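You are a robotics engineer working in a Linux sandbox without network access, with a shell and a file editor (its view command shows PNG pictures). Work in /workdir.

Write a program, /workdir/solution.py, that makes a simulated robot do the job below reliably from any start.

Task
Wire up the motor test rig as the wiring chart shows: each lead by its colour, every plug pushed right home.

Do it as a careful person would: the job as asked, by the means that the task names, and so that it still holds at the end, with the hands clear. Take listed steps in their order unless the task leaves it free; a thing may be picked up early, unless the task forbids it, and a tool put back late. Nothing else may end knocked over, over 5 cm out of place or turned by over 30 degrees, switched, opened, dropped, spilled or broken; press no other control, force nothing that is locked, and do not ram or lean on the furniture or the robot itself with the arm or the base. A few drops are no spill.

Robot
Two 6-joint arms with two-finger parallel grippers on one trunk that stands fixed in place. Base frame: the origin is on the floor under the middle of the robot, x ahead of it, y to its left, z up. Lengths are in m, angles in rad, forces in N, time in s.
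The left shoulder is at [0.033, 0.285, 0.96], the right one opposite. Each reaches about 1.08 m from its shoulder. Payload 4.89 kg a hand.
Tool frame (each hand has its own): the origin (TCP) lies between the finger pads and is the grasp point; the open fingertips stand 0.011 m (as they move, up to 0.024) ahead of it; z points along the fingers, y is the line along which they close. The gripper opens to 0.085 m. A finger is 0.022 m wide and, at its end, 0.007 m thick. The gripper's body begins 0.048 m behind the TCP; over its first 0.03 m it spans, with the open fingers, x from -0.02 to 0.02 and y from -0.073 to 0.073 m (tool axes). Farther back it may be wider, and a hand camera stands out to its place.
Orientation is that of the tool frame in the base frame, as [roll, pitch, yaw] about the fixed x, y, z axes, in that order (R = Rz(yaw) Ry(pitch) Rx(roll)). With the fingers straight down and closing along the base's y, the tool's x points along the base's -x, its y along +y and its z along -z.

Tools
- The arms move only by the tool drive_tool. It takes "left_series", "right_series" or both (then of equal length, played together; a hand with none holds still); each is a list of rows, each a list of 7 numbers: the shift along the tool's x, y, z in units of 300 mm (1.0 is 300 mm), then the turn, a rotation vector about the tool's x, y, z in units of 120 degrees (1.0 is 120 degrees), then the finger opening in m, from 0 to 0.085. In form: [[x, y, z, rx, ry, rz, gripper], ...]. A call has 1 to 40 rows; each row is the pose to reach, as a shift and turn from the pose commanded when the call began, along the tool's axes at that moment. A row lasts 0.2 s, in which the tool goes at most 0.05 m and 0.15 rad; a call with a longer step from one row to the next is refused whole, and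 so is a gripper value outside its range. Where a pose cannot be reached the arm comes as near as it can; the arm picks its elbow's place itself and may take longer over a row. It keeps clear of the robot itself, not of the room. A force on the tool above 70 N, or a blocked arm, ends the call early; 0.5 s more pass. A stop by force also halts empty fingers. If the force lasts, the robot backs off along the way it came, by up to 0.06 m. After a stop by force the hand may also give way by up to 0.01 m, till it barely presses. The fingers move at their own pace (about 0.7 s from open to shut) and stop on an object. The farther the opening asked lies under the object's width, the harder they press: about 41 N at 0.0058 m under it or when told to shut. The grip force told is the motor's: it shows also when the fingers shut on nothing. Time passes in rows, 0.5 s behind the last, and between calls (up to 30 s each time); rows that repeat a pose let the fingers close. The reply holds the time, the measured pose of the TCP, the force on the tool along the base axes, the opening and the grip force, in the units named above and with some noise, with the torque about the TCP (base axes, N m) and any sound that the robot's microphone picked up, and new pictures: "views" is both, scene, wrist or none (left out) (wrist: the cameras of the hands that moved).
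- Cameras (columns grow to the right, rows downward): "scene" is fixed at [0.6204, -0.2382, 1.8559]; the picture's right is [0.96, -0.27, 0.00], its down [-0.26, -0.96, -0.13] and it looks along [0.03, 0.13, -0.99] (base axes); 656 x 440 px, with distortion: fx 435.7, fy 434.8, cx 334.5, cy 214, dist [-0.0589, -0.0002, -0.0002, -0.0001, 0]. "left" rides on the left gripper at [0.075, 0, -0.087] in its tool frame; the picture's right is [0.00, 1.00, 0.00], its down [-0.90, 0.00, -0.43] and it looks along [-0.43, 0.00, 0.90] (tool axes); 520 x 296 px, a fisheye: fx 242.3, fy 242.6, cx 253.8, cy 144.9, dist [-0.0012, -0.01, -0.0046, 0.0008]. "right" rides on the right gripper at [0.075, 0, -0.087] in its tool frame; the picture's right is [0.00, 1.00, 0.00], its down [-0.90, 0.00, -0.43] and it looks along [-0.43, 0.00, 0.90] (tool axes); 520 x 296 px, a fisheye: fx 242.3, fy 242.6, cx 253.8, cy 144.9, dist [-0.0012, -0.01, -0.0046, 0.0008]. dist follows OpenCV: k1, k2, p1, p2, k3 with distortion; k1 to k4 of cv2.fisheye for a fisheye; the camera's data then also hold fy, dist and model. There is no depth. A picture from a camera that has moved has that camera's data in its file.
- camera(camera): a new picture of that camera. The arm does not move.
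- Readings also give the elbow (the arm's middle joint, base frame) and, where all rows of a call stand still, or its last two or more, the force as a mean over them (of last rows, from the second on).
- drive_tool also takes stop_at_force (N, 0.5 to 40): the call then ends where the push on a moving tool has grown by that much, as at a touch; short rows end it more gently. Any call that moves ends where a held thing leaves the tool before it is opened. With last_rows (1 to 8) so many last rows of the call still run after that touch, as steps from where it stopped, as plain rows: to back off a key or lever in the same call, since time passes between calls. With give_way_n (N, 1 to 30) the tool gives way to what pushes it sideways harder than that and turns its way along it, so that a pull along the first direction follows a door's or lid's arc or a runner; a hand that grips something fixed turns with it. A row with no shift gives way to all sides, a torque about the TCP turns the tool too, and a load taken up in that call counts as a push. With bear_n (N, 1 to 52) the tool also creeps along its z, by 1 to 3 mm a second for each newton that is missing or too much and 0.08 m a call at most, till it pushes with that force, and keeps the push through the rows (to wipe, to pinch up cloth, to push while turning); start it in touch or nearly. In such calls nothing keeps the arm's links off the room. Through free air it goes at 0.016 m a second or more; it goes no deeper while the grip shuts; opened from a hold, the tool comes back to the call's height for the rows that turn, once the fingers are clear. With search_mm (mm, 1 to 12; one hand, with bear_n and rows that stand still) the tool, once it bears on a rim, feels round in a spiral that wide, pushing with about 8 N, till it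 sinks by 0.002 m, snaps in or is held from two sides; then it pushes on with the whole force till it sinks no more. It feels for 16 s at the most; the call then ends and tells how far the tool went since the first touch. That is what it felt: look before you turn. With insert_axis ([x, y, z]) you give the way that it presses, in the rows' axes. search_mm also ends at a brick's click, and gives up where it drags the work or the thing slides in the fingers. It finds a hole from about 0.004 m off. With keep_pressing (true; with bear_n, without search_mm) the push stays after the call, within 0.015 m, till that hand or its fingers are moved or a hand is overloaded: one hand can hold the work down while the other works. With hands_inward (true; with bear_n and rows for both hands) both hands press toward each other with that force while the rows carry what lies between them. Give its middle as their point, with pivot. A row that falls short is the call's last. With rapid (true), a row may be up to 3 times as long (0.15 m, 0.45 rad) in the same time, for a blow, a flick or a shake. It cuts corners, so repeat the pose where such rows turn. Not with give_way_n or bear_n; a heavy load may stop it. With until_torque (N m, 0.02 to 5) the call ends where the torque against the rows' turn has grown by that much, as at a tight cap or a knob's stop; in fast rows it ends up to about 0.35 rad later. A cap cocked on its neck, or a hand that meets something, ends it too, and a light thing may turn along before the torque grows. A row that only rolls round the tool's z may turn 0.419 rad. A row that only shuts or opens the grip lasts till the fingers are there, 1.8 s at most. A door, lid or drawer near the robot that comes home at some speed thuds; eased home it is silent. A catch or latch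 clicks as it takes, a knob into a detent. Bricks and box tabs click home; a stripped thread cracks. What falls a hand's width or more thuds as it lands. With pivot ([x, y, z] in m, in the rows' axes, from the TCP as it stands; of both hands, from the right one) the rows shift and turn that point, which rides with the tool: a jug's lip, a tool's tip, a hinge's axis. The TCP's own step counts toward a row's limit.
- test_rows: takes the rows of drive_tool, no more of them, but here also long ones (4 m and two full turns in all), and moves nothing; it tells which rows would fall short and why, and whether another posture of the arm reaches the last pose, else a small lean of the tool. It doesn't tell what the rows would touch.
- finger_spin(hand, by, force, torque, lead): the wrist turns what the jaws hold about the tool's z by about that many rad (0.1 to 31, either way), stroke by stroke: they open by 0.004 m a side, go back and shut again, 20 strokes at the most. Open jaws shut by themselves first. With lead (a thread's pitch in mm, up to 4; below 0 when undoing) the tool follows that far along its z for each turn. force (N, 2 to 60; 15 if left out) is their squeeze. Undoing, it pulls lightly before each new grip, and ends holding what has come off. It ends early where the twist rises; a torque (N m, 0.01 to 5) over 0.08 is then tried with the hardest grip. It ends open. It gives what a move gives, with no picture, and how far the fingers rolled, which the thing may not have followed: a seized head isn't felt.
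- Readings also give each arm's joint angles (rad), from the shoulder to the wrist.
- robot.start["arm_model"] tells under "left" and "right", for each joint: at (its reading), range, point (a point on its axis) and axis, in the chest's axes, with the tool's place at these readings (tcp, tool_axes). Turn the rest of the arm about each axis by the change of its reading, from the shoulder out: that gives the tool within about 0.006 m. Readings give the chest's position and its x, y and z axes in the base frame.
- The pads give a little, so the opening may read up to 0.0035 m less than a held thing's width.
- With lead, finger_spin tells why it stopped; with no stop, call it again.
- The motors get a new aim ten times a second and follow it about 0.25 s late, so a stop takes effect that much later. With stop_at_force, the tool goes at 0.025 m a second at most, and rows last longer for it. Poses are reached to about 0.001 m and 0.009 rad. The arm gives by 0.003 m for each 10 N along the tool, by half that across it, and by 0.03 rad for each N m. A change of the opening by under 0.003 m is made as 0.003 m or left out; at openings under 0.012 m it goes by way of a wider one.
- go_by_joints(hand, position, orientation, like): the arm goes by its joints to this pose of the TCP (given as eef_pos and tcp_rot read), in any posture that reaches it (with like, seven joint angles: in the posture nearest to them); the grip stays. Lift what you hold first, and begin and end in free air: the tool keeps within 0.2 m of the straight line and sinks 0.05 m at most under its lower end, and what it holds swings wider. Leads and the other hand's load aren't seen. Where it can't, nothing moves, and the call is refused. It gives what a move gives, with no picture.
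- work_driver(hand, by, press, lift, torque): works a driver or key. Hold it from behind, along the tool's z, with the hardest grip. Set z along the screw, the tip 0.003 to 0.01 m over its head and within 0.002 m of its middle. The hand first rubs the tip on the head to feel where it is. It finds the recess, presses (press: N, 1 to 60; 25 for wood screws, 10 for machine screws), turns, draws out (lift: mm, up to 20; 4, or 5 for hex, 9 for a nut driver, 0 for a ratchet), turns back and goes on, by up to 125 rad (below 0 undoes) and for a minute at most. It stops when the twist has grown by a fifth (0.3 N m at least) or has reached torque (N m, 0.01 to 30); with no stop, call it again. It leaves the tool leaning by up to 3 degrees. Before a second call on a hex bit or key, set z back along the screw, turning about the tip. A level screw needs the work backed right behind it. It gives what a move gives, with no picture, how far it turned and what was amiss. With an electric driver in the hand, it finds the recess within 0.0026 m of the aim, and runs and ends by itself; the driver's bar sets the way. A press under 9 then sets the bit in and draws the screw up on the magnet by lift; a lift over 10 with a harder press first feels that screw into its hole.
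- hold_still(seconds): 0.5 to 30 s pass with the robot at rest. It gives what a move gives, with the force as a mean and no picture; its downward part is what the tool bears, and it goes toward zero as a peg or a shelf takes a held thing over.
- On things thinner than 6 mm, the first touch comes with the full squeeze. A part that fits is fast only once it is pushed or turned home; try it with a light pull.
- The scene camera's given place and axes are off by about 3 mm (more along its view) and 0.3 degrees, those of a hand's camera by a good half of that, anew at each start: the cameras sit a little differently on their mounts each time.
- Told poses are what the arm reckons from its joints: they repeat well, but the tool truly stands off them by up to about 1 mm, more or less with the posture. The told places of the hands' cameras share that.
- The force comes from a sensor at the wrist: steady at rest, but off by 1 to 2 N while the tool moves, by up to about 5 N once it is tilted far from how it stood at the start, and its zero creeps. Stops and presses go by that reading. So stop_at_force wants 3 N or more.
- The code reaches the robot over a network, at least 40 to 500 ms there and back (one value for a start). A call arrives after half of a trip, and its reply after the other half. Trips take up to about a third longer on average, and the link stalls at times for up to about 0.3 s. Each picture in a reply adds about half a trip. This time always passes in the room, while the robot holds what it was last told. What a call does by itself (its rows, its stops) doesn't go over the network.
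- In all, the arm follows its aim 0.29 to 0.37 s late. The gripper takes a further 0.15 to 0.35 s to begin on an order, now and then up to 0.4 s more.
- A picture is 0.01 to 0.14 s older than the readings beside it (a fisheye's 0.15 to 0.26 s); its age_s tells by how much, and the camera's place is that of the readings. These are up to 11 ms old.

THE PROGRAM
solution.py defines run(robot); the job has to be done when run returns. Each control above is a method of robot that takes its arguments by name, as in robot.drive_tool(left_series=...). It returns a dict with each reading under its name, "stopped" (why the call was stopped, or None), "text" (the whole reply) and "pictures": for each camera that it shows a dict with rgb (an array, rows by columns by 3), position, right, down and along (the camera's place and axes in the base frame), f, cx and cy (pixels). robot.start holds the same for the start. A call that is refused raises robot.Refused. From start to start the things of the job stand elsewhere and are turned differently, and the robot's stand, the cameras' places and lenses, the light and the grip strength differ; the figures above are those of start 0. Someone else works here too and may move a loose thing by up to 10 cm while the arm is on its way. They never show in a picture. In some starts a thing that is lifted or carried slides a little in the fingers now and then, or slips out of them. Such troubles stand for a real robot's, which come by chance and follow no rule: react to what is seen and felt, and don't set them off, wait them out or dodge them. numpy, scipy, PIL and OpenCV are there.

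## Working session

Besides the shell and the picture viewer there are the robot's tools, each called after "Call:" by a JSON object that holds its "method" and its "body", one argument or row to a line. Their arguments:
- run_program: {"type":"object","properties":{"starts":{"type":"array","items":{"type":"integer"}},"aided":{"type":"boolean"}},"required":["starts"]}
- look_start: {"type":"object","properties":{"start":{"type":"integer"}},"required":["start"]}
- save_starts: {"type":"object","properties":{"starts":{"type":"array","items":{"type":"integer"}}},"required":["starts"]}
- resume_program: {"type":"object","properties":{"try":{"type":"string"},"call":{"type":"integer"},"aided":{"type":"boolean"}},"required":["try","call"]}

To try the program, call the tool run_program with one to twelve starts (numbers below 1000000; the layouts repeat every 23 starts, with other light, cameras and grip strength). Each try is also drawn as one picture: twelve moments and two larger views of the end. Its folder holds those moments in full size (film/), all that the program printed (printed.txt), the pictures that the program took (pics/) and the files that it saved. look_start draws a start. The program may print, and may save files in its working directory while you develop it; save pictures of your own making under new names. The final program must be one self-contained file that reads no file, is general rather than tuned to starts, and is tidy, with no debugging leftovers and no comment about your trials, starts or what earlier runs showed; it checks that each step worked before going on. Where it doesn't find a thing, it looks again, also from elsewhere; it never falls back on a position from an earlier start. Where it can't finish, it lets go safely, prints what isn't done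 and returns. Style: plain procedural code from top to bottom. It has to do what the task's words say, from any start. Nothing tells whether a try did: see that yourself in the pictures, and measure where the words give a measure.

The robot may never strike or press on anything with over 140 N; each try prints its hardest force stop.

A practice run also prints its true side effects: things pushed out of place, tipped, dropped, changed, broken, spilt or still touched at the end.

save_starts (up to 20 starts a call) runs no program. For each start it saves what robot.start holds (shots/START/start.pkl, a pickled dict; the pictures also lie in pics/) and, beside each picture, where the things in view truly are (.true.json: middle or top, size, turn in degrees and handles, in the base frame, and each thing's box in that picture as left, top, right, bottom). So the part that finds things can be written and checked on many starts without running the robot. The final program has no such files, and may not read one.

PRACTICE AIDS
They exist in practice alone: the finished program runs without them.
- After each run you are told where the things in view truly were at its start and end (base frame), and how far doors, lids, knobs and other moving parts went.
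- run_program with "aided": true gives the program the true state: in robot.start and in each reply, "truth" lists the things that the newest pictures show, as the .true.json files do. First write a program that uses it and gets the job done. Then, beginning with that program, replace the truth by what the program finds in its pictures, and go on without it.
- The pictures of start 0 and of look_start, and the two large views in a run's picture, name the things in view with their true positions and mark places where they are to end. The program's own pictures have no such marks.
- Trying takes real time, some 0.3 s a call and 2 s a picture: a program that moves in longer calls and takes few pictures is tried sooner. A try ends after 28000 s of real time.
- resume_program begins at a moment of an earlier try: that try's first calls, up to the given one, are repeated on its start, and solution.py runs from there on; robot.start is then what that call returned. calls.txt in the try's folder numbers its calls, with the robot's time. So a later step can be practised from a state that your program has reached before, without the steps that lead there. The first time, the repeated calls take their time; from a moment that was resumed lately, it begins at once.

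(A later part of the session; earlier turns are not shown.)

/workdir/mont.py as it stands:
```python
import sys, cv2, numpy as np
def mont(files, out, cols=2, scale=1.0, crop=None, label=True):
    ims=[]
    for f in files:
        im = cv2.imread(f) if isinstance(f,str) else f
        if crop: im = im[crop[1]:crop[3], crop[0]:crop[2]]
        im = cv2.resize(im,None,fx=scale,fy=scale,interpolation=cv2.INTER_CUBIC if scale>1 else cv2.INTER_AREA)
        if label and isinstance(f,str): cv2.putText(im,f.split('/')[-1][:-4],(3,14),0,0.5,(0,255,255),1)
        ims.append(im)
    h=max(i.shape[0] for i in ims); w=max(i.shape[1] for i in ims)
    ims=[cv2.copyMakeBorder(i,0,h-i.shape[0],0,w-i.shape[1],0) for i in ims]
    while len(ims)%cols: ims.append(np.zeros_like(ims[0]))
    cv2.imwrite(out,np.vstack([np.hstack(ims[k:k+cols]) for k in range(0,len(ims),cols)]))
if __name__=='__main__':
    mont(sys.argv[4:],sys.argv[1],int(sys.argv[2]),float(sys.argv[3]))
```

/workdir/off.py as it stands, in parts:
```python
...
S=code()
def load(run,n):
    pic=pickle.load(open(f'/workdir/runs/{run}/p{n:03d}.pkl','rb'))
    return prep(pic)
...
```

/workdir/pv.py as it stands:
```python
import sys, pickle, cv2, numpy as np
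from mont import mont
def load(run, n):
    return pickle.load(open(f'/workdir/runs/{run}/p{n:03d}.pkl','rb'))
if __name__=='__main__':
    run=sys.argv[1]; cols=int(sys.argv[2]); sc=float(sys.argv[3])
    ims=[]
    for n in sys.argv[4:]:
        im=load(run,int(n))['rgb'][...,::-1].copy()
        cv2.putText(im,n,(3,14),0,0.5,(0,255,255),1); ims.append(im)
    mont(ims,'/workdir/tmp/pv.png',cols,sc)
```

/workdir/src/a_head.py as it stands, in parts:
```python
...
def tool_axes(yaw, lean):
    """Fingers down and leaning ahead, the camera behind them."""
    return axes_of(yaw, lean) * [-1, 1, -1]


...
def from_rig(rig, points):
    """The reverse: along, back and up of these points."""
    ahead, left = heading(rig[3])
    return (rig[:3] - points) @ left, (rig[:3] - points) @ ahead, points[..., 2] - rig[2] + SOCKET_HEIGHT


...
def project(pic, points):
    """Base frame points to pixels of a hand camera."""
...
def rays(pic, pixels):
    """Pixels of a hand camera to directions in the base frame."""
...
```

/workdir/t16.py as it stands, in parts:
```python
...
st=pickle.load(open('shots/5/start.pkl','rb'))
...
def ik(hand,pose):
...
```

Call:
{"method": "run_program", "body": {
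  "starts": [64,59,58,57,47,69],
  "aided": true
}}

```text
start 64: the program ran to its end; ended at 680 s after 325 calls; force stops 0; side effects: none; picture: runs/010_start64/film.png
truly, at the start (base frame, m): red lead middle [0.689, 0.3, 0.743]; red plug middle [0.82, 0.311, 0.747], turned -101.0 degrees; red plug middle [0.806, 0.241, 0.747], turned -101.0 degrees; yellow lead middle [0.675, 0.024, 0.743]; yellow plug middle [0.805, 0.047, 0.747], turned -96.0 degrees; yellow plug middle [0.798, -0.025, 0.747], turned -96.0 degrees; black lead middle [0.672, -0.142, 0.743]; black plug middle [0.801, -0.117, 0.747], turned -95.0 degrees; black plug middle [0.795, -0.189, 0.747], turned -95.0 degrees; green lead middle [0.656, -0.343, 0.743]; green plug middle [0.761, -0.263, 0.747], turned -69.0 degrees; green plug middle [0.787, -0.33, 0.747], turned -69.0 degrees; blue lead middle [0.713, -0.582, 0.742]; blue plug middle [0.805, -0.483, 0.747], turned -51.0 degrees; blue plug middle [0.85, -0.539, 0.747], turned -51.0 degrees
truly, at the end (base frame, m): red lead middle [0.731, 0.094, 0.763]; red plug middle [0.854, 0.142, 0.792], turned -90.0 degrees; red plug middle [0.854, 0.051, 0.792], turned -90.0 degrees; yellow lead middle [0.77, 0.023, 0.759]; yellow plug middle [0.854, 0.198, 0.792], turned -90.0 degrees; yellow plug middle [0.854, -0.152, 0.792], turned -90.0 degrees; black lead middle [0.763, -0.176, 0.762]; black plug middle [0.854, -0.005, 0.792], turned -90.0 degrees; black plug middle [0.854, -0.347, 0.792], turned -90.0 degrees; green lead middle [0.764, -0.23, 0.759]; green plug middle [0.854, -0.061, 0.792], turned -90.0 degrees; green plug middle [0.854, -0.401, 0.792], turned -90.0 degrees; blue lead middle [0.724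, -0.236, 0.764]; blue plug middle [0.854, -0.208, 0.792], turned -90.0 degrees; blue plug middle [0.854, -0.293, 0.792], turned -90.0 degrees
truly, parts that move: radio tuning knob turns from 0 (shut) to 270 (open) degrees: 0 at the start, 0 to 0 on the way, 0 at the end
All ten plugs are home.

start 59: the program ran to its end; ended at 759 s after 371 calls; force stops 0; side effects: pressed on cabinet with the arm or base; picture: runs/010_start59/film.png
truly, at the start (base frame, m): red lead middle [0.716, 0.328, 0.743]; red plug middle [0.841, 0.37, 0.747], turned -87.0 degrees; red plug middle [0.845, 0.298, 0.747], turned -87.0 degrees; yellow lead middle [0.662, 0.084, 0.743]; yellow plug middle [0.79, 0.053, 0.747], turned -119.0 degrees; yellow plug middle [0.755, -0.009, 0.747], turned -119.0 degrees; black lead middle [0.673, -0.103, 0.743]; black plug middle [0.798, -0.06, 0.747], turned -87.0 degrees; black plug middle [0.802, -0.132, 0.747], turned -87.0 degrees; green lead middle [0.649, -0.253, 0.743]; green plug middle [0.767, -0.196, 0.747], turned -80.0 degrees; green plug middle [0.78, -0.267, 0.747], turned -80.0 degrees; blue lead middle [0.649, -0.435, 0.743]; blue plug middle [0.772, -0.388, 0.747], turned -85.0 degrees; blue plug middle [0.778, -0.459, 0.747], turned -85.0 degrees
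truly, at the end (base frame, m): red lead middle [0.727, 0.234, 0.752]; red plug middle [0.84, 0.37, 0.747], turned -58.0 degrees; red plug middle [0.854, 0.142, 0.792], turned -90.0 degrees; yellow lead middle [0.769, 0.024, 0.76]; yellow plug middle [0.854, 0.198, 0.792], turned -90.0 degrees; yellow plug middle [0.854, -0.152, 0.792], turned -90.0 degrees; black lead middle [0.765, -0.176, 0.759]; black plug middle [0.854, -0.005, 0.792], turned -90.0 degrees; black plug middle [0.854, -0.347, 0.792], turned -90.0 degrees; green lead middle [0.763, -0.231, 0.76]; green plug middle [0.854, -0.061, 0.792], turned -90.0 degrees; green plug middle [0.854, -0.401, 0.792], turned -90.0 degrees; blue lead middle [0.731, -0.245, 0.763]; blue plug middle [0.854, -0.208, 0.792], turned -90.0 degrees; blue plug middle [0.854, -0.293, 0.792], turned -90.0 degrees
truly, parts that move: radio tuning knob turns from 0 (shut) to 270 (open) degrees: 0 at the start, 0 to 0 on the way, 0 at the end
Not done: socket 3 from the left lacks its red plug.

start 58: the program ran to its end; ended at 485 s after 242 calls; force stops 0; side effects: none; picture: runs/010_start58/film.png
truly, at the start (base frame, m): red lead middle [0.611, 0.324, 0.742]; red plug middle [0.742, 0.337, 0.747], turned -100.0 degrees; red plug middle [0.729, 0.266, 0.747], turned -100.0 degrees; yellow lead middle [0.66, 0.007, 0.743]; yellow plug middle [0.736, 0.114, 0.747], turned -51.0 degrees; yellow plug middle [0.781, 0.058, 0.747], turned -50.0 degrees; black lead middle [0.649, -0.125, 0.744]; black plug middle [0.753, -0.043, 0.747], turned -67.0 degrees; black plug middle [0.78, -0.111, 0.747], turned -68.0 degrees; green lead middle [0.671, -0.284, 0.743]; green plug middle [0.791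, -0.23, 0.747], turned -81.0 degrees; green plug middle [0.802, -0.301, 0.747], turned -81.0 degrees; blue lead middle [0.731, -0.422, 0.743]; blue plug middle [0.862, -0.432, 0.747], turned -110.0 degrees; blue plug middle [0.837, -0.5, 0.747], turned -110.0 degrees
truly, at the end (base frame, m): red lead middle [0.731, 0.144, 0.763]; red plug middle [0.854, 0.192, 0.792], turned -90.0 degrees; red plug middle [0.854, 0.101, 0.792], turned -90.0 degrees; yellow lead middle [0.767, 0.073, 0.761]; yellow plug middle [0.854, 0.248, 0.792], turned -90.0 degrees; yellow plug middle [0.854, -0.102, 0.792], turned -90.0 degrees; black lead middle [0.765, -0.126, 0.758]; black plug middle [0.854, 0.045, 0.792], turned -90.0 degrees; black plug middle [0.854, -0.297, 0.792], turned -90.0 degrees; green lead middle [0.762, -0.181, 0.761]; green plug middle [0.854, -0.011, 0.792], turned -90.0 degrees; green plug middle [0.854, -0.351, 0.792], turned -90.0 degrees; blue lead middle [0.729, -0.193, 0.763]; blue plug middle [0.854, -0.158, 0.792], turned -90.0 degrees; blue plug middle [0.854, -0.243, 0.792], turned -90.0 degrees
truly, parts that move: radio tuning knob turns from 0 (shut) to 270 (open) degrees: 0 at the start, 0 to 0 on the way, 0 at the end
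All ten plugs are home.

start 57: the program ran to its end; ended at 742 s after 361 calls; force stops 0; side effects: none; picture: runs/010_start57/film.png
truly, at the start (base frame, m): red lead middle [0.677, 0.347, 0.743]; red plug middle [0.809, 0.348, 0.747], turned -105.0 degrees; red plug middle [0.79, 0.279, 0.747], turned -105.0 degrees; yellow lead middle [0.637, 0.114, 0.744]; yellow plug middle [0.765, 0.153, 0.747], turned -88.0 degrees; yellow plug middle [0.763, 0.077, 0.747], turned -91.0 degrees; black lead middle [0.66, 0.017, 0.743]; black plug middle [0.789, -0.006, 0.747], turned -116.0 degrees; black plug middle [0.757, -0.071, 0.747], turned -116.0 degrees; green lead middle [0.608, -0.242, 0.742]; green plug middle [0.712, -0.161, 0.747], turned -68.0 degrees; green plug middle [0.739, -0.228, 0.747], turned -68.0 degrees; blue lead middle [0.537, -0.365, 0.728]; blue plug middle [0.663, -0.337, 0.747], turned -93.0 degrees; blue plug middle [0.659, -0.408, 0.747], turned -93.0 degrees
truly, at the end (base frame, m): red lead middle [0.731, 0.147, 0.761]; red plug middle [0.854, 0.192, 0.792], turned -90.0 degrees; red plug middle [0.854, 0.101, 0.792], turned -90.0 degrees; yellow lead middle [0.763, 0.074, 0.769]; yellow plug middle [0.854, 0.248, 0.792], turned -90.0 degrees; yellow plug middle [0.854, -0.102, 0.792], turned -90.0 degrees; black lead middle [0.763, -0.126, 0.763]; black plug middle [0.854, 0.045, 0.792], turned -90.0 degrees; black plug middle [0.854, -0.297, 0.792], turned -90.0 degrees; green lead middle [0.755, -0.175, 0.765]; green plug middle [0.854, -0.011, 0.792], turned -90.0 degrees; green plug middle [0.854, -0.351, 0.792], turned -90.0 degrees; blue lead middle [0.75, -0.176, 0.764]; blue plug middle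 [0.854, -0.158, 0.792], turned -90.0 degrees; blue plug middle [0.854, -0.243, 0.792], turned -90.0 degrees
truly, parts that move: radio tuning knob turns from 0 (shut) to 270 (open) degrees: 0 at the start, 0 to 0 on the way, 0 at the end
All ten plugs are home.

start 47: the program ran to its end; ended at 489 s after 245 calls; force stops 0; side effects: none; picture: runs/010_start47/film.png
truly, at the start (base frame, m): red lead middle [0.605, 0.198, 0.745]; red plug middle [0.732, 0.228, 0.747], turned -92.0 degrees; red plug middle [0.732, 0.156, 0.747], turned -89.0 degrees; yellow lead middle [0.678, 0.137, 0.746]; yellow plug middle [0.809, 0.159, 0.747], turned -96.0 degrees; yellow plug middle [0.801, 0.088, 0.747], turned -97.0 degrees; black lead middle [0.665, 0.078, 0.743]; black plug middle [0.788, 0.031, 0.747], turned -127.0 degrees; black plug middle [0.744, -0.026, 0.747], turned -127.0 degrees; green lead middle [0.637, -0.268, 0.743]; green plug middle [0.74, -0.19, 0.747], turned -65.0 degrees; green plug middle [0.771, -0.256, 0.747], turned -65.0 degrees; blue lead middle [0.583, -0.421, 0.74]; blue plug middle [0.688, -0.342, 0.747], turned -69.0 degrees; blue plug middle [0.714, -0.41, 0.747], turned -69.0 degrees
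truly, at the end (base frame, m): red lead middle [0.733, 0.157, 0.761]; red plug middle [0.854, 0.192, 0.792], turned -90.0 degrees; red plug middle [0.854, 0.101, 0.792], turned -90.0 degrees; yellow lead middle [0.765, 0.075, 0.764]; yellow plug middle [0.854, 0.248, 0.792], turned -89.0 degrees; yellow plug middle [0.854, -0.102, 0.792], turned -91.0 degrees; black lead middle [0.765, -0.126, 0.76]; black plug middle [0.854, 0.045, 0.792], turned -90.0 degrees; black plug middle [0.854, -0.297, 0.792], turned -90.0 degrees; green lead middle [0.762, -0.179, 0.762]; green plug middle [0.854, -0.011, 0.792], turned -90.0 degrees; green plug middle [0.854, -0.351, 0.792], turned -90.0 degrees; blue lead middle [0.731, -0.198, 0.763]; blue plug middle [0.854, -0.158, 0.792], turned -90.0 degrees; blue plug middle [0.854, -0.243, 0.792], turned -90.0 degrees
truly, parts that move: radio tuning knob turns from 0 (shut) to 270 (open) degrees: 0 at the start, 0 to 0 on the way, 0 at the end
All ten plugs are home.

start 69: the program ran to its end; ended at 468 s after 227 calls; force stops 0; side effects: none; picture: runs/010_start69/film.png
truly, at the start (base frame, m): red lead middle [0.614, 0.117, 0.742]; red plug middle [0.713, 0.205, 0.747], turned -64.0 degrees; red plug middle [0.744, 0.14, 0.747], turned -64.0 degrees; yellow lead middle [0.677, -0.08, 0.743]; yellow plug middle [0.77, 0.013, 0.747], turned -61.0 degrees; yellow plug middle [0.806, -0.049, 0.747], turned -60.0 degrees; black lead middle [0.678, -0.165, 0.744]; black plug middle [0.81, -0.172, 0.747], turned -109.0 degrees; black plug middle [0.786, -0.24, 0.747], turned -109.0 degrees; green lead middle [0.559, -0.318, 0.737]; green plug middle [0.678, -0.262, 0.747], turned -80.0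 degrees; green plug middle [0.69, -0.333, 0.747], turned -80.0 degrees; blue lead middle [0.613, -0.43, 0.742]; blue plug middle [0.745, -0.433, 0.747], turned -107.0 degrees; blue plug middle [0.723, -0.502, 0.747], turned -107.0 degrees
truly, at the end (base frame, m): red lead middle [0.731, 0.044, 0.763]; red plug middle [0.854, 0.092, 0.792], turned -90.0 degrees; red plug middle [0.854, 0.001, 0.792], turned -90.0 degrees; yellow lead middle [0.768, -0.031, 0.763]; yellow plug middle [0.854, 0.148, 0.792], turned -90.0 degrees; yellow plug middle [0.854, -0.202, 0.792], turned -90.0 degrees; black lead middle [0.765, -0.233, 0.763]; black plug middle [0.854, -0.055, 0.792], turned -90.0 degrees; black plug middle [0.854, -0.397, 0.792], turned -90.0 degrees; green lead middle [0.763, -0.27, 0.768]; green plug middle [0.854, -0.111, 0.792], turned -90.0 degrees; green plug middle [0.854, -0.451, 0.792], turned -90.0 degrees; blue lead middle [0.731, -0.297, 0.763]; blue plug middle [0.854, -0.258, 0.792], turned -90.0 degrees; blue plug middle [0.854, -0.343, 0.792], turned -90.0 degrees
truly, parts that move: radio tuning knob turns from 0 (shut) to 270 (open) degrees: 0 at the start, 0 to 0 on the way, 0 at the end
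All ten plugs are home.
```

```bash
cd /workdir && for s in 64 59 58 57 47 69; do echo "== $s: $(grep -c ROUND runs/010_start$s/log.txt) rounds; $(grep '^take' runs/010_start$s/log.txt | cut -d' ' -f2 | sort | uniq -c | tr '\n' ' ') tugs $(grep -c '^cord' runs/010_start$s/log.txt); $(tail -1 runs/010_start$s/log.txt)"; grep -h 'blocked (\|was blocked' runs/010_start$s/log.txt | cut -c1-250 | head -5; done; grep -v '^      c' runs/010_start59/log.txt | grep -A12 'socket [12] red' | cut -c1-170 | head -90
```

```text
== 64: 17 rounds;       7 blocked      10 held  tugs 7; real time 1068
== 59: 26 rounds;      13 blocked       9 held  tugs 4; real time 1119
      c221 t477.1 l [0.698 0.316 0.788] e[ 3.3 -5.1 21.3] r[ -2. -13.   5.] F[-0.  1.  0.] w0.0263 stopped in row 8 (left hand): the arm was blocked (forearm on something outside); the comm
      c251 t537.0 l [0.704 0.319 0.793] e[ 3.5 -3.3 26.8] r[ -0. -17.   3.] F[-1.  1. -0.] w0.0263 stopped in row 7 (left hand): the arm was blocked (forearm on something outside); the comm
      c281 t604.0 l [0.702 0.319 0.793] e[ 3.5 -2.8 26.8] r[ -3. -16.   3.] F[-1.  1. -1.] w0.0263 stopped in row 7 (left hand): the arm was blocked (forearm on something outside); the comm
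      c297 t631.4 l [0.698 0.319 0.79 ] e[ 3.  -4.3 23.3] r[  1. -14.   1.] F[-1.  1. -1.] w0.0255 stopped in row 8 (left hand): the arm was blocked (forearm on something outside); the comm
      c309 t653.0 l [0.7   0.322 0.781] e[ 2.2 -0.3 14.8] r[  2. -17.   2.] F[-1.  1. -1.] w0.0259 stopped in row 7 (left hand): the arm was blocked (forearm on something outside); the comm
== 58: 12 rounds;       2 blocked      10 held  tugs 2; real time 799
== 57: 16 rounds;       3 blocked      12 held       1 missed  tugs 3; real time 1183
== 47: 12 rounds;       1 blocked      10 held       1 missed  tugs 1; real time 869
== 69: 11 rounds;       1 blocked      10 held  tugs 1; real time 839
socket 2 red [0.835 0.296 0.747 0.055 0.   ]
  p061 high l red [ 0.836  0.298  0.746  0.038 -0.003] ov 0.94 err [ 0.   0.3 -1.2 -0.8 -0.2]
way None 36
take blocked [0.25, 0.45, 0.1, 0.6]
tug left 0.0 [0.789 0.296 0.747 0.369 0.   ] [0.704 0.211 0.747] 0.047
tug left 0.0 [0.789 0.296 0.747 0.313 0.   ] [0.704 0.211 0.747] 0.047
cord 0.0022
ROUND 10 missing {2} tries {8: 1, 5: 1, 3: 3, 0: 1, 4: 1, 6: 1, 9: 1, 2: 1}
socket 1 red [ 0.75   0.213  0.747 -0.233  0.   ]
  p065 high l red [ 0.75   0.214  0.746 -0.242 -0.001] ov 0.95 err [-0.5 -0.3 -0.6 -0.9 -0. ]
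way (0.25, np.float64(0.012)) 94
  p066 down l red [ 0.749  0.214  0.746 -0.236 -0.   ] ov 0.95 err [-1.1  0.2 -0.6 -0.5 -0. ]
off [-0.0006  0.0005 -0.    ] 0
take held [0.25, 0.45, 0.1, 0.6]
  p067 front l red [ 0.816  0.141  0.79  -0.024 -0.008] ov 0.93 err [ 0.   0.2 -0.9 -1.4 -0.5] held-err [-0.9  0.5 -0.6 -0.2 -0.1]
push 0.007 10 True depth 5.5 [-6.7  2.6  2.3] False
      TEXT ['heard: snap'] 'snap'
push 0.03 28 False depth 17.2 [-4.5  3.4  2.6] True
  p068 gap -0.00022220399335960359 l red [ 0.845  0.142  0.791 -0.001  0.   ] ov 0.00 err [ 0.2 -0.2 -0.8 -0.1  0. ]
ROUND 11 missing set() tries {8: 1, 5: 1, 3: 3, 0: 1, 4: 1, 6: 1, 9: 1, 2: 1, 1: 1}
socket 2 red [0.832 0.363 0.747 0.572 0.   ]
take blocked []
tug left 0.6 [0.715 0.326 0.747 0.365 0.   ] [0.655 0.222 0.747] 0.123
tug left 0.6 [0.709 0.328 0.747 0.408 0.   ] [0.649 0.224 0.747] 0.128
ROUND 12 missing {2} tries {8: 1, 5: 1, 3: 3, 0: 1, 4: 1, 6: 1, 9: 1, 2: 2, 1: 1}
socket 7 blue [ 0.771 -0.448  0.747 -1.111  0.   ]
take blocked []
tug right 0.0 [ 0.753 -0.406  0.747 -0.867 -0.   ] [ 0.693 -0.303  0.747] 0.045
tug right 0.0 [ 0.753 -0.406  0.747 -0.933 -0.   ] [ 0.693 -0.303  0.747] 0.045
cord 0.003
ROUND 13 missing set() tries {8: 1, 5: 1, 3: 3, 0: 1, 4: 1, 6: 1, 9: 1, 2: 2, 1: 1, 7: 1}
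socket 2 red [0.833 0.363 0.747 0.588 0.   ]
take blocked []
tug left 0.6 [0.713 0.326 0.747 0.369 0.   ] [0.653 0.222 0.747] 0.126
tug left 0.6 [0.715 0.328 0.747 0.36  0.   ] [0.655 0.224 0.747] 0.123
ROUND 14 missing set() tries {8: 1, 5: 1, 3: 3, 0: 1, 4: 1, 6: 1, 9: 1, 2: 3, 1: 1, 7: 1}
socket 7 blue [ 0.716 -0.341  0.747 -1.02   0.   ]
  p080 high r blue [ 0.716 -0.339  0.747 -1.028 -0.   ] ov 0.95 err [-2.1 -0.3  0.   0.1 -0. ]
way (0.25, np.float64(0.028)) 56
  p081 down r blue [ 0.716 -0.339  0.747 -1.027 -0.001] ov 0.95 err [-2.1 -0.1  0.4  0.2 -0.1]
off [ 0.      0.0002 -0.    ] 0
take held [0.25, 0.45, 0.1, 0.6]
  p082 front r blue [ 0.815 -0.294  0.792 -0.004  0.001] ov 0.97 err [ 0.1  0.4  0.2 -0.2  0. ] held-err [-1.4  0.4  0.3 -0.   0.1]
push 0.007 10 True depth 5.9 [-4.8  1.   1.2] False
--
socket 2 red [0.832 0.362 0.747 0.579 0.   ]
take blocked []
tug left 0.6 [0.715 0.328 0.747 0.339 0.   ] [0.655 0.224 0.747] 0.122
tug left 0.6 [0.713 0.328 0.747 0.369 0.   ] [0.653 0.224 0.747] 0.124
ROUND 16 missing {2} tries {8: 1, 5: 1, 3: 3, 0: 1, 4: 1, 6: 1, 9: 1, 2: 4, 1: 1, 7: 2}
ROUND 17 missing set() tries {8: 1, 5: 1, 3: 3, 0: 1, 4: 1, 6: 1, 9: 1, 2: 4, 1: 1, 7: 2}
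socket 2 red [0.832 0.362 0.747 0.586 0.   ]
take blocked []
tug left 0.6 [0.719 0.326 0.747 0.337 0.   ] [0.659 0.222 0.747] 0.119
tug left 0.6 [0.709 0.33  0.747 0.407 0.   ] [0.649 0.226 0.747] 0.128
ROUND 18 missing set() tries {8: 1, 5: 1, 3: 3, 0: 1, 4: 1, 6: 1, 9: 1, 2: 5, 1: 1, 7: 2}
socket 2 red [0.832 0.363 0.747 0.583 0.   ]
take blocked []
tug left 0.6 [0.715 0.326 0.747 0.361 0.   ] [0.655 0.222 0.747] 0.123
tug left 0.6 [0.713 0.328 0.747 0.378 0.   ] [0.653 0.224 0.747] 0.124
ROUND 19 missing {2} tries {8: 1, 5: 1, 3: 3, 0: 1, 4: 1, 6: 1, 9: 1, 2: 6, 1: 1, 7: 2}
ROUND 20 missing set() tries {8: 1, 5: 1, 3: 3, 0: 1, 4: 1, 6: 1, 9: 1, 2: 6, 1: 1, 7: 2}
socket 2 red [0.832 0.363 0.747 0.581 0.   ]
take blocked []
tug left 0.6 [0.717 0.326 0.747 0.342 0.   ] [0.657 0.222 0.747] 0.121
tug left 0.6 [0.715 0.328 0.747 0.344 0.   ] [0.655 0.224 0.747] 0.123
ROUND 21 missing set() tries {8: 1, 5: 1, 3: 3, 0: 1, 4: 1, 6: 1, 9: 1, 2: 7, 1: 1, 7: 2}
socket 2 red [0.832 0.363 0.747 0.574 0.   ]
take blocked []
tug left 0.6 [0.715 0.328 0.747 0.366 0.   ] [0.655 0.224 0.747] 0.122
tug left 0.6 [0.713 0.328 0.747 0.365 0.   ] [0.653 0.224 0.747] 0.124
ROUND 22 missing {2} tries {8: 1, 5: 1, 3: 3, 0: 1, 4: 1, 6: 1, 9: 1, 2: 8, 1: 1, 7: 2}
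ROUND 23 missing set() tries {8: 1, 5: 1, 3: 3, 0: 1, 4: 1, 6: 1, 9: 1, 2: 8, 1: 1, 7: 2}
socket 2 red [0.833 0.363 0.747 0.583 0.   ]
take blocked []
tug left 0.6 [0.719 0.326 0.747 0.346 0.   ] [0.659 0.222 0.747] 0.12
tug left 0.6 [0.713 0.328 0.747 0.378 0.   ] [0.653 0.224 0.747] 0.125
ROUND 24 missing set() tries {8: 1, 5: 1, 3: 3, 0: 1, 4: 1, 6: 1, 9: 1, 2: 9, 1: 1, 7: 2}
socket 2 red [0.832 0.363 0.747 0.575 0.   ]
take blocked []
tug left 0.6 [0.717 0.326 0.747 0.349 0.   ] [0.657 0.222 0.747] 0.121
tug left 0.6 [0.715 0.328 0.747 0.36  0.   ] [0.655 0.224 0.747] 0.122
ROUND 25 missing {2} tries {8: 1, 5: 1, 3: 3, 0: 1, 4: 1, 6: 1, 9: 1, 2: 10, 1: 1, 7: 2}
real time 1119
```

```bash
cd /workdir && cat > t24.py <<'E'
from t16 import *
from mont import mont
for p,yaw,lean in (((0.698,0.316,0.788),.41,.6),((0.704,0.319,0.793),.36,.6),((0.702,0.319,0.793),.37,.6),((0.698,0.319,0.79),.41,.6),((0.7,0.322,0.781),.38,.6)):
    j,P=ik('left',(np.array(p),S.tool_axes(yaw,lean))); print(p,yaw,P[3],P[4],P[5],P[6])
print(np.array(st['arm_model']['left']['point']),np.array(st['arm_model']['left']['axis']))
E
python3 t24.py; python3 pv.py 010_start59 2 1.4 1 63 69 71; ls runs/010_start59/film
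```

```text
(0.698, 0.316, 0.788) 0.41 [0.327 0.4   1.29 ] [0.494 0.392 0.935] [0.487 0.266 0.935] [0.624 0.284 0.905]
(0.704, 0.319, 0.793) 0.36 [0.325 0.405 1.292] [0.495 0.4   0.939] [0.492 0.273 0.939] [0.629 0.291 0.91 ]
(0.702, 0.319, 0.793) 0.37 [0.324 0.405 1.293] [0.494 0.399 0.939] [0.49  0.272 0.939] [0.627 0.29  0.91 ]
(0.698, 0.319, 0.79) 0.41 [0.325 0.402 1.292] [0.493 0.395 0.937] [0.488 0.268 0.937] [0.624 0.287 0.907]
(0.7, 0.322, 0.781) 0.38 [0.333 0.405 1.286] [0.492 0.401 0.928] [0.488 0.274 0.928] [0.626 0.292 0.898]
[[0.06  0.42  0.   ]
 [0.045 0.283 0.   ]
 [0.045 0.283 0.   ]
 [0.091 0.409 0.424]
 [0.48  0.366 0.405]
 [0.466 0.24  0.405]
 [0.566 0.228 0.305]] [[ 0.     0.    -1.   ]
 [ 0.112  0.994  0.   ]
 [ 0.     0.     0.   ]
 [ 0.112  0.994  0.   ]
 [-0.112 -0.994  0.   ]
 [ 0.994 -0.112  0.001]
 [-0.001  0.     1.   ]]
00_0s.png
01_24s.png
02_63s.png
03_90s.png
04_114s.png
05_173s.png
06_218s.png
07_319s.png
08_414s.png
09_514s.png
10_712s.png
11_759s.png
```

View /workdir/tmp/pv.png

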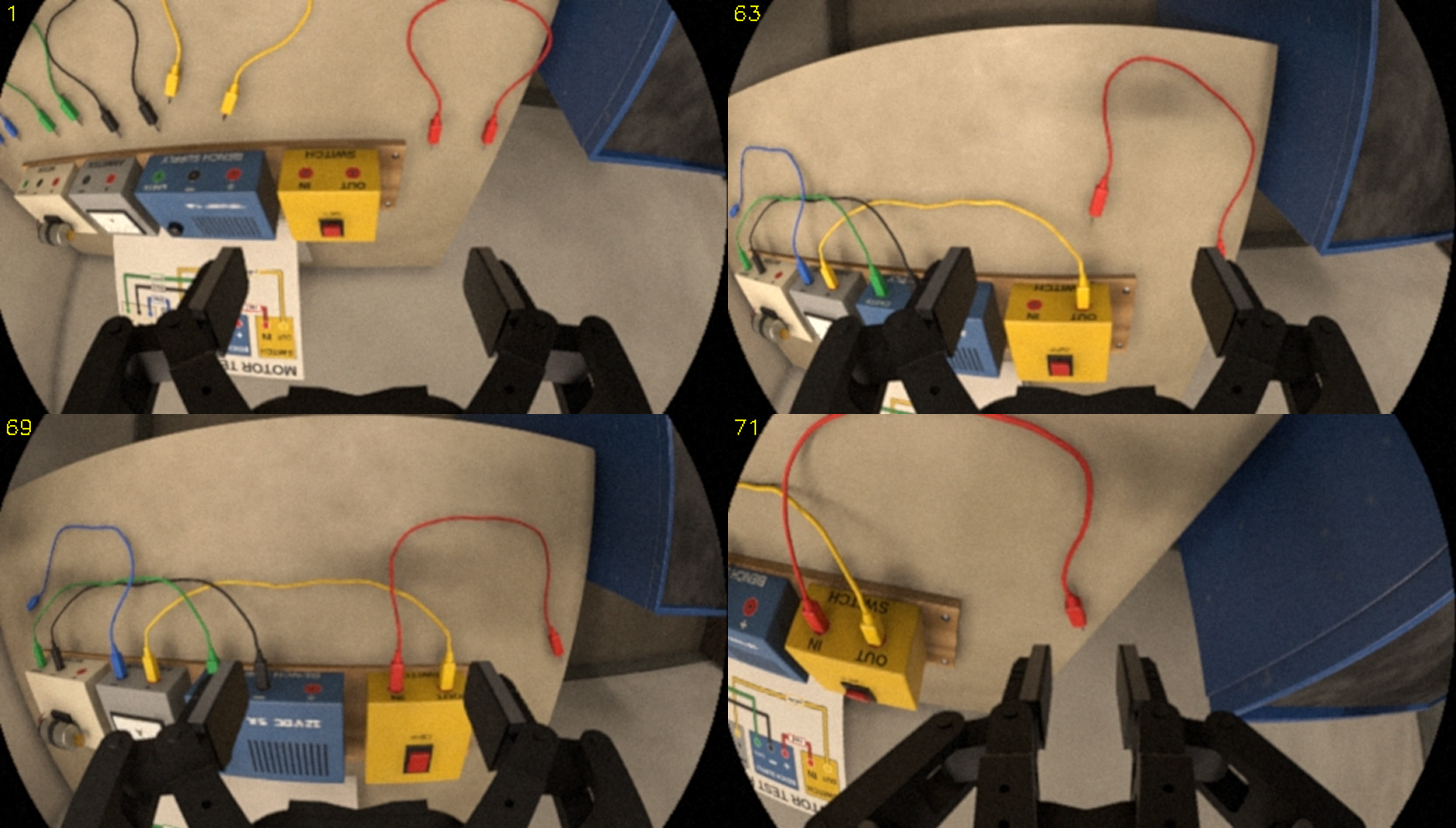

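```bash
cd /workdir && cat > t25.py <<'E'
from off import *
np.set_printoptions(precision=3,suppress=True,linewidth=200)
obs={1:(592,160),63:(1325-728,252),69:(659,610-414),71:(1210-728,720-414)}
A=np.zeros((3,3));b=np.zeros(3)
for n,uv in obs.items():
    pic=load('010_start59',n); d=S.rays(pic,np.array(uv)/1.4); M=np.eye(3)-np.outer(d,d); A+=M;b+=M@pic['position']
p=np.linalg.solve(A,b); rig=pic['rig']; print(p,np.array(S.from_rig(rig,p)))
for n in obs: print(S.project(load('010_start59',n),p)*1.4,obs[n])
def at(n,uv,z):
    pic=load('010_start59',n); d=S.rays(pic,np.array(uv)/1.4); q=pic['position']+d*(z-pic['position'][2])/d[2]; return np.array(S.from_rig(rig,q))
print('rim',at(63,(1376-728,10),p[2]),at(69,(669,10),p[2]),'bench corner',at(63,(1277-728,45),.74),at(63,(1248-728,200),.74))
import json
for s in (13,1,23):
    print([(t['name'],t.get('centre'),t.get('size')) for t in json.load(open(f'shots/{s}/pics/000_scene.true.json'))['things'] if 'plug' not in t['name'] and 'lead' not in t['name']])
from mont import mont
mont([cv2.imread(f'shots/{s}/pics/000_scene.png') for s in (13,1,23,18)],'tmp/a.png',2,1)
E
python3 t25.py
```

```text
[0.745 0.422 0.861] [-0.224  0.116  0.121]
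[592.932 159.025] (592, 160)
[594.586 253.197] (597, 252)
[657.583 196.385] (659, 196)
[486.921 309.07 ] (482, 306)
rim [-0.225  0.338  0.121] [-0.222  0.319  0.121] bench corner [-0.2   0.29  0.  ] [-0.195  0.108  0.   ]
[]
[]
[]
```

View /workdir/tmp/a.png

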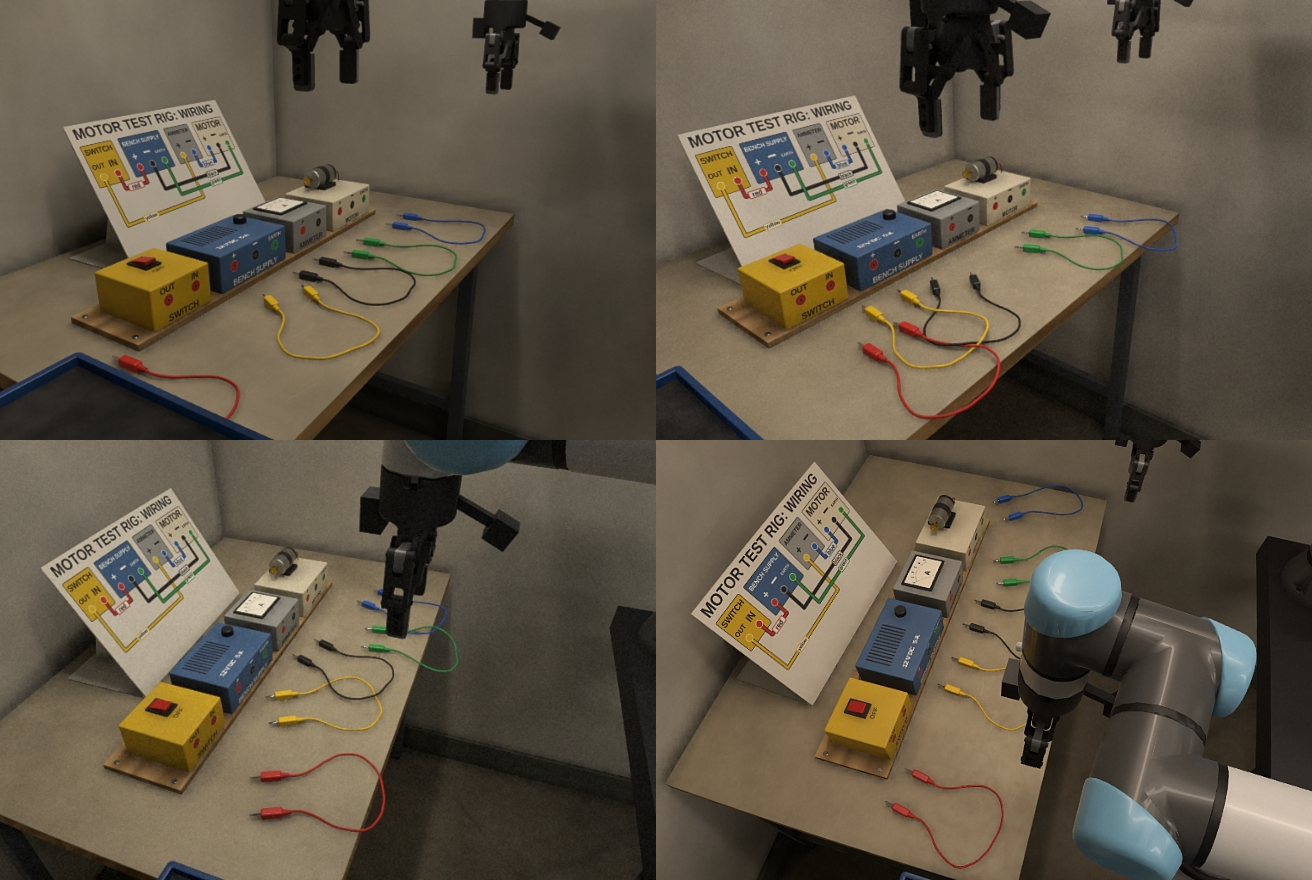

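```bash
cd /workdir && cat > odd.py <<'E'
"""print the rounds of a run that did not end in a clean insertion"""
import sys,re,glob
for pat in sys.argv[1:]:
  for d in sorted(glob.glob(f'/workdir/runs/{pat}')):
    t=open(d+'/log.txt').read(); R=re.split(r'^(?=ROUND)',t,flags=re.M)
    print('==',d.split('/')[-1],len(R)-1,'rounds', [l[:200] for l in R[0].split('\n') if l.startswith('chart')][-1][-40:] if 'chart' in R[0] else R[0][:200])
    for r in R[1:]:
        L=r.split('\n')
        stops=[l for l in L if l.startswith('      c') and 'stopped' in l and 'as much as was asked' not in l]
        main=r.split('inspect')[0]
        clean='take held' in r and main.count('push ')==2 and 'snap' in r and 'searched' not in r and not stops and 'Traceback' not in r
        if clean: continue
        out=[]
        for l in L:
            if l.startswith('ROUND'): out.append(re.sub(r' tries.*','',l).replace(' missing set()',''))
            elif l.startswith('      c'):
                if 'stopped' in l and not ('as much as' in l and 'push' in L[L.index(l)+1]): out.append('['+re.sub(r' +',' ',re.sub(r'r\[.*?\] ','',l))[:150]+']')
            elif l.strip() and 'inspect' not in l: out.append(re.sub(r' +',' ',l.replace('np.float64','')).strip()[:110])
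        print(' | '.join(out))
E
python3 odd.py '010_start64' '010_start5[78]' '010_start47' '010_start69' | cut -c1-900
```

```text
== 010_start64 17 rounds 'blue', 'blue', 'black', 'green'): 127})
ROUND 4 | socket 3 black [ 0.788 -0.133 0.748 0.898 0. ] | take blocked [] | tug right 0.0 [ 0.757 -0.168 0.748 0.466 0. ] [ 0.672 -0.083 0.748] 0.046 | tug right 0.0 [ 0.691 -0.19 0.748 0.417 0. ] [ 0.606 -0.274 0.748] 0.112 | [ c95 t187.6 r [ 0.689 -0.19 0.764] e[-0.2 -0.1 1.5] F[-0. 0. 1.] w0.0259 stopped in row 9 (right hand): the force on the tool changed by as much as wa] | cord 0.0027
ROUND 5 missing {6} | socket 0 yellow [0.798 0.042 0.748 0.527 0. ] | p038 high l yellow [ 0.797 0.041 0.748 0.55 -0. ] ov 0.93 err [-1.5 -0.5 0.8 0.5 -0. ] | way None 100 | take blocked [0.25, 0.45, 0.1, 0.6] | tug left 0.0 [0.761 0.016 0.748 0.352 0. ] [0.73 0.132 0.748] 0.045 | tug left 0.0 [0.757 0.016 0.748 0.301 0. ] [0.726 0.132 0.748] 0.049 | [ c113 t222.2 l [0.756 0.016 0.763] e[ 0.9 -0.3 2.2] F[-1. 1. 1.] w0.0257 stopped in row 9 (left hand): the force on the tool changed by as much as was] | cord 0.0024
ROUND 8 | socket 1 red [0.809 0.3 0.748 0.97 0. ] | take blocked [] | tug right 0.6 [0.782 0.263 0.748 0.719 0. ] [0.697 0.178 0.748] 0.046 | tug right 0.45 [0.78 0.261 0.748 0.658 0. ] [0.695 0.176 0.748] 0.049 | cord 0.0024
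ROUND 11 | socket 6 blue [ 0.797 -0.488 0.748 0.676 0. ] | take blocked [] | tug right -0.25 [ 0.797 -0.488 0.748 0.676 0. ] [ 0.712 -0.403 0.748] 0.0 | tug right -0.45 [ 0.763 -0.52 0.748 0.617 0. ] [ 0.703 -0.416 0.748] 0.046 | cord 0.0024
ROUND 12 missing {6} | socket 7 blue [ 0.738 -0.386 0.748 0.901 0. ] | p072 high r blue [ 0.738 -0.387 0.747 0.913 -0.001] ov 0.95 err [ 0.1 0.7 0.4 0.3 -0.1] | way None 259 | take blocked [0.25, 0.45, 0.1] | tug right 0.0 [ 0.711 -0.424 0.748 0.83 0. ] [ 0.68 -0.308 0.748] 0.046 | tug right 0.0 [ 0.711 -0.424 0.748 0.853 0. ] [ 0.68 -0.308 0.748] 0.046 | cord 0.0027
ROUND 13 | socket 6 blue [ 0.708 -0.274 0.748 1.139 0. ] | p076 high r blue [ 0.708 -0.274 0.748 1.14 -0. ] ov 0.95 err [-0. 0.2 0.6 0.3 -0. ] | way None 285 | take blocked [0.25, 0.45, 0.1, 0.6] | tug right 0.0 [ 0.681 -0.328 0.748 0.879 0. ] [ 0.621 -0.224 0.748] 0.06 | tug right 0.0 [ 0.681 -0.328 0.748 0.896 0. ] [ 0.621 -0.224 0.748] 0.06 | cord 0.0027
ROUND 15 | socket 7 blue [ 0.817 -0.511 0.748 -0.842 0. ] | p086 high r blue [ 0.817 -0.51 0.748 -0.836 -0.001] ov 0.95 err [-1.1 1. 0.9 0.1 -0. ] | way None 231 | take blocked [0.45] | tug right 0.25 [ 0.777 -0.465 0.748 -0.776 -0. ] [ 0.661 -0.434 0.748] 0.06 | tug right 0.25 [ 0.767 -0.453 0.748 -0.719 -0. ] [ 0.651 -0.422 0.748] 0.076 | cord 0.0024
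== 010_start57 16 rounds 'blue', 'blue', 'black', 'green'): 145})
ROUND 0 | socket 9 green [ 0.73 -0.231 0.748 0.387 0. ] | p011 high r green [ 0.73 -0.232 0.748 0.381 -0.001] ov 0.95 err [-0.5 -0.5 0.8 -0.2 -0. ] | way (0.25, (0.0)) 4 | p012 down r green [ 0.73 -0.232 0.748 0.384 -0.001] ov 0.95 err [-0.5 -0.4 1.3 -0. -0. ] | off [ 0. 0.0001 -0. ] 0 | take held [0.25, 0.45, 0.1, 0.6] | p013 front r green [ 0.813 -0.351 0.793 0.003 0.005] ov 0.97 err [-1.7 0.2 0.3 0.2 6.3] held-err [-1.3 0.3 0.2 | push 0.007 10 True depth 5.2 [-3.7 -0.8 -4.4] False | push 0.03 28 False depth 9.9 [-1.6 -0.6 0.1] False | p014 gap 0.00771859588515994 r green [ 0.843 -0.351 0.793 -0.001 0. ] ov 0.00 err [ 7.3 -0.3 1.9 -0.1 2. ] | TEXT ['heard: snap'] 'snap' | push 0.03 38 True depth 19.5 [-33.5 -2.5 7.9] True | p015 gap -0.001189679169898688 r green [ 0.843 -0.351 0.793 -0.001 0. ] ov 0.00 err [-1.7 -0.3 1. -0.1 1. ]
ROUND 3 | socket 8 black [ 0.749 -0.065 0.748 -0.452 0. ] | p030 high r black [ 0.748 -0.066 0.748 -0.455 -0.001] ov 0.83 err [-1.7 -0.1 0.6 -0.1 -0.1] | way (0.25, (0.036000000000000004)) 398 | p031 down r black [ 0.748 -0.067 0.748 -0.449 -0.001] ov 0.76 err [-2.1 -0.6 1.4 0.3 -0.1] | off [-0.0004 -0.0005 -0. ] 2 | take held [0.25, 0.45, 0.1, 0.6] | [ c84 t166.5 r [ 0.733 -0.059 0.772] e[-74.8 238.3 -40.2] F[ 7. -0. 1.] w0.0141 stopped in row 2 (right hand): the force on the tool changed by as much] | TEXT ['heard: pop'] 'pop'
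ROUND 5 | socket 8 black [ 0.716 -0.059 0.748 -0.405 0. ] | p040 high r black [ 0.717 -0.061 0.748 -0.426 0.001] ov 0.81 err [-0.1 -0.3 -3.4 -0.4 4.1] | way (0.25, (0.028)) 161 | p041 down r black [ 0.71 -0.064 0.748 -0.503 0. ] ov 0.70 err [-1.5 -0.9 1.2 -1.8 -5. ] | off [-0.0043 -0.0057 0. ] 0 | take missed [0.25, 0.45, 0.1, 0.6]
ROUND 9 | socket 1 red [0.8 0.343 0.748 0.79 0. ] | p062 high l red [ 0.801 0.342 0.748 0.788 -0.001] ov 0.96 err [ 0.2 1.4 0.8 0.2 -0.1] | way None 15 | take blocked [0.25, 0.45, 0.6] | tug left 0.0 [0.767 0.311 0.748 0.586 0. ] [0.736 0.195 0.748] 0.046 | tug left 0.0 [0.767 0.311 0.748 0.583 0. ] [0.736 0.195 0.748] 0.046 | [ c190 t388.4 l [0.765 0.309 0.764] e[-0.5 -0.1 2.1] F[0. 0. 1.] w0.0260 stopped in row 8 (left hand): the force on the tool changed by as much as was ] | cord 0.0023
ROUND 12 | socket 7 blue [ 0.656 -0.398 0.748 -1.392 0. ] | p078 high r blue [ 0.657 -0.396 0.748 -1.386 -0.001] ov 0.95 err [-1.9 0.1 1.2 -0.4 -0. ] | way (0.25, (0.036000000000000004)) 130 | p079 down r blue [ 0.657 -0.396 0.748 -1.388 -0.001] ov 0.93 err [-2.5 -0.1 1.3 -0.5 -0.1] | off [-0.0006 -0.0002 -0. ] 0 | take held [0.25, 0.45, 0.1, 0.6] | p080 front r blue [ 0.814 -0.244 0.793 -0.007 -0.005] ov 0.96 err [-0.6 -0.7 1.6 -0.4 -0.3] held-err [-2.2 -0. | push 0.007 10 False depth 1.1 [ 0.6 0.9 -0.2] False | [ c245 t534.0 r [ 0.831 -0.243 0.815] e[12.1 0. 1.8] F[-1. 0. -1.] w0.0141 stopped in row 3 (right hand): it sank and bears again, or is held from two ] | searched 12.5 [-1.2 0.5 -0.9] | push 0.03 28 False depth 12.7 [-3.3 -1. -0.5] False | p081 gap 0.004126249396014563 r blue [ 0.843 -0.243 0.793 -0.001 0. ] ov 0.00 err [ 3.5 -0.3 1.2 -0.1 0. ] | TEXT ['heard: snap'] 'snap' | p
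ROUND 13 | socket 4 green [0.73 0.009 0.748 1.03 0. ] | p097 high r green [ 0.733 0.008 0.748 1.016 -0.001] ov 0.94 err [-0.5 -1.9 0.9 0.2 -0. ] | way None 863 | take blocked [0.25, 0.45, 0.1, 0.6] | tug right 0.0 [ 0.701 -0.043 0.748 0.967 0. ] [ 0.676 -0.087 0.748] 0.06 | tug right 0.0 [ 0.701 -0.043 0.748 1.008 0. ] [ 0.676 -0.087 0.748] 0.06 | [ c298 t617.7 r [ 0.699 -0.045 0.764] e[-0.5 0.4 1.8] F[ 0. -0. 1.] w0.0260 stopped in row 8 (right hand): the force on the tool changed by as much as ] | cord 0.0027
ROUND 14 | socket 4 green [ 0.71 -0.036 0.748 0.961 0. ] | p101 high r green [ 0.711 -0.039 0.748 0.939 -0.001] ov 0.95 err [-0.7 -1.1 0.7 -0.2 -0. ] | way None 347 | take blocked [0.25, 0.45, 0.1, 0.6] | tug right 0.0 [ 0.665 -0.097 0.748 0.85 0. ] [ 0.621 -0.122 0.748] 0.076 | tug right 0.0 [ 0.669 -0.099 0.748 0.825 0. ] [ 0.599 -0.139 0.748] 0.075 | [ c315 t649.2 r [ 0.668 -0.101 0.764] e[ 0.3 -0.4 1.6] F[-0. 0. 2.] w0.0260 stopped in row 8 (right hand): the force on the tool changed by as much as ] | cord 0.0032
== 010_start58 12 rounds 'blue', 'blue', 'black', 'green'): 197})
ROUND 7 | socket 6 blue [ 0.852 -0.43 0.747 -0.379 0. ] | take blocked [] | tug right 0.6 [ 0.774 -0.371 0.747 -0.978 -0. ] [ 0.654 -0.371 0.747] 0.098 | tug right 0.0 [ 0.768 -0.359 0.747 -0.796 -0. ] [ 0.648 -0.359 0.747] 0.11 | [ c145 t293.3 r [ 0.767 -0.357 0.764] e[0.2 0.1 3.2] F[0. 0. 1.] w0.0264 stopped in row 7 (right hand): the force on the tool changed by as much as was] | cord 0.0033
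ROUND 10 | socket 7 blue [ 0.815 -0.472 0.747 -1.173 0. ] | take blocked [] | tug right 0.0 [ 0.712 -0.363 0.747 -0.971 -0. ] [ 0.652 -0.259 0.747] 0.15 | tug right 0.0 [ 0.716 -0.363 0.747 -1.006 -0. ] [ 0.656 -0.259 0.747] 0.148 | [ c196 t399.4 r [ 0.715 -0.361 0.764] e[ 0.1 -0.3 3. ] F[0. 0. 0.] w0.0261 stopped in row 6 (right hand): the force on the tool changed by as much as w] | cord 0.0033
== 010_start47 12 rounds 'blue', 'blue', 'black', 'green'): 149})
ROUND 0 | socket 2 red [0.722 0.154 0.747 0.027 0. ] | p011 high l red [0.722 0.154 0.747 0.021 0.001] ov 0.95 err [-0.6 -1.6 -0. 0.2 -2. ] | way (0.1, (0.04)) 473 | p012 down l red [ 0.716 0.149 0.746 -0.086 -0.001] ov 0.95 err [-0.8 -0.3 -0.6 -0.9 -1. ] | off [-0.0063 -0.0047 -0. ] 0 | take missed [0.25, 0.45, 0.1, 0.6]
ROUND 1 | socket 1 red [ 0.722 0.226 0.747 -0.038 0. ] | p015 high l red [ 0.722 0.228 0.746 -0.04 -0. ] ov 0.95 err [-0.6 -0.8 -0.7 -0.3 -0. ] | way (0.25, (0.012)) 37 | p016 down l red [ 0.723 0.228 0.746 -0.036 -0. ] ov 0.96 err [-0.3 -0.2 -0.8 -0.1 -0. ] | off [ 0.0003 0.0006 -0. ] 0 | take held [0.25, 0.45, 0.1, 0.6] | p017 front l red [ 0.815 0.191 0.791 -0.007 -0.011] ov 0.95 err [-0.2 -0.4 -1.2 -0.4 -0.6] held-err [-0.6 0.3  | push 0.007 10 False depth 1.0 [-0.8 1.2 0.7] False | [ c38 t59.3 l [0.832 0.192 0.812] e[12.3 1.4 0.9] F[-1. 0. 0.] w0.0139 stopped in row 3 (left hand): it sank and bears again, or is held from two sides] | searched 13.0 [-1.4 0. 0.4] | TEXT ['heard: snap'] 'snap' | push 0.03 28 False depth 18.5 [-1.3 0.2 -0.5] True | p018 gap -0.0006007759807133486 l red [0.844 0.191 0.791 0.001 0. ] ov 0.00 err [-0.8 -0.8 -1. 0. 0. ]
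ROUND 8 | socket 4 green [ 0.731 -0.199 0.747 0.577 0. ] | p057 high r green [ 0.733 -0.196 0.746 0.603 0. ] ov 0.90 err [-1.6 -0.8 -0.9 0.5 0. ] | way None 241 | take blocked [0.25, 0.45, 0.1, 0.6] | tug right 0.0 [ 0.691 -0.221 0.747 0.335 0. ] [ 0.66 -0.105 0.747] 0.046 | tug right 0.0 [ 0.693 -0.223 0.747 0.313 0. ] [ 0.662 -0.107 0.747] 0.045 | [ c164 t322.6 r [ 0.692 -0.224 0.764] e[ 0.7 -0.3 2.8] F[ 0. -0. 0.] w0.0264 stopped in row 7 (right hand): the force on the tool changed by as much as] | cord 0.0029
== 010_start69 11 rounds 'blue', 'blue', 'black', 'green'): 164})
ROUND 2 | socket 5 yellow [ 0.798 -0.054 0.748 0.521 0. ] | take blocked [] | tug right 0.25 [ 0.759 -0.079 0.748 0.699 0. ] [ 0.728 -0.194 0.748] 0.046 | tug right 0.0 [ 0.741 -0.105 0.748 1.064 0. ] [ 0.71 -0.22 0.748] 0.076 | [ c58 t102.0 r [ 0.74 -0.106 0.764] e[0.1 0.7 2.1] F[0. 0. 2.] w0.0265 stopped in row 9 (right hand): the force on the tool changed by as much as was a] | cord 0.0031
```

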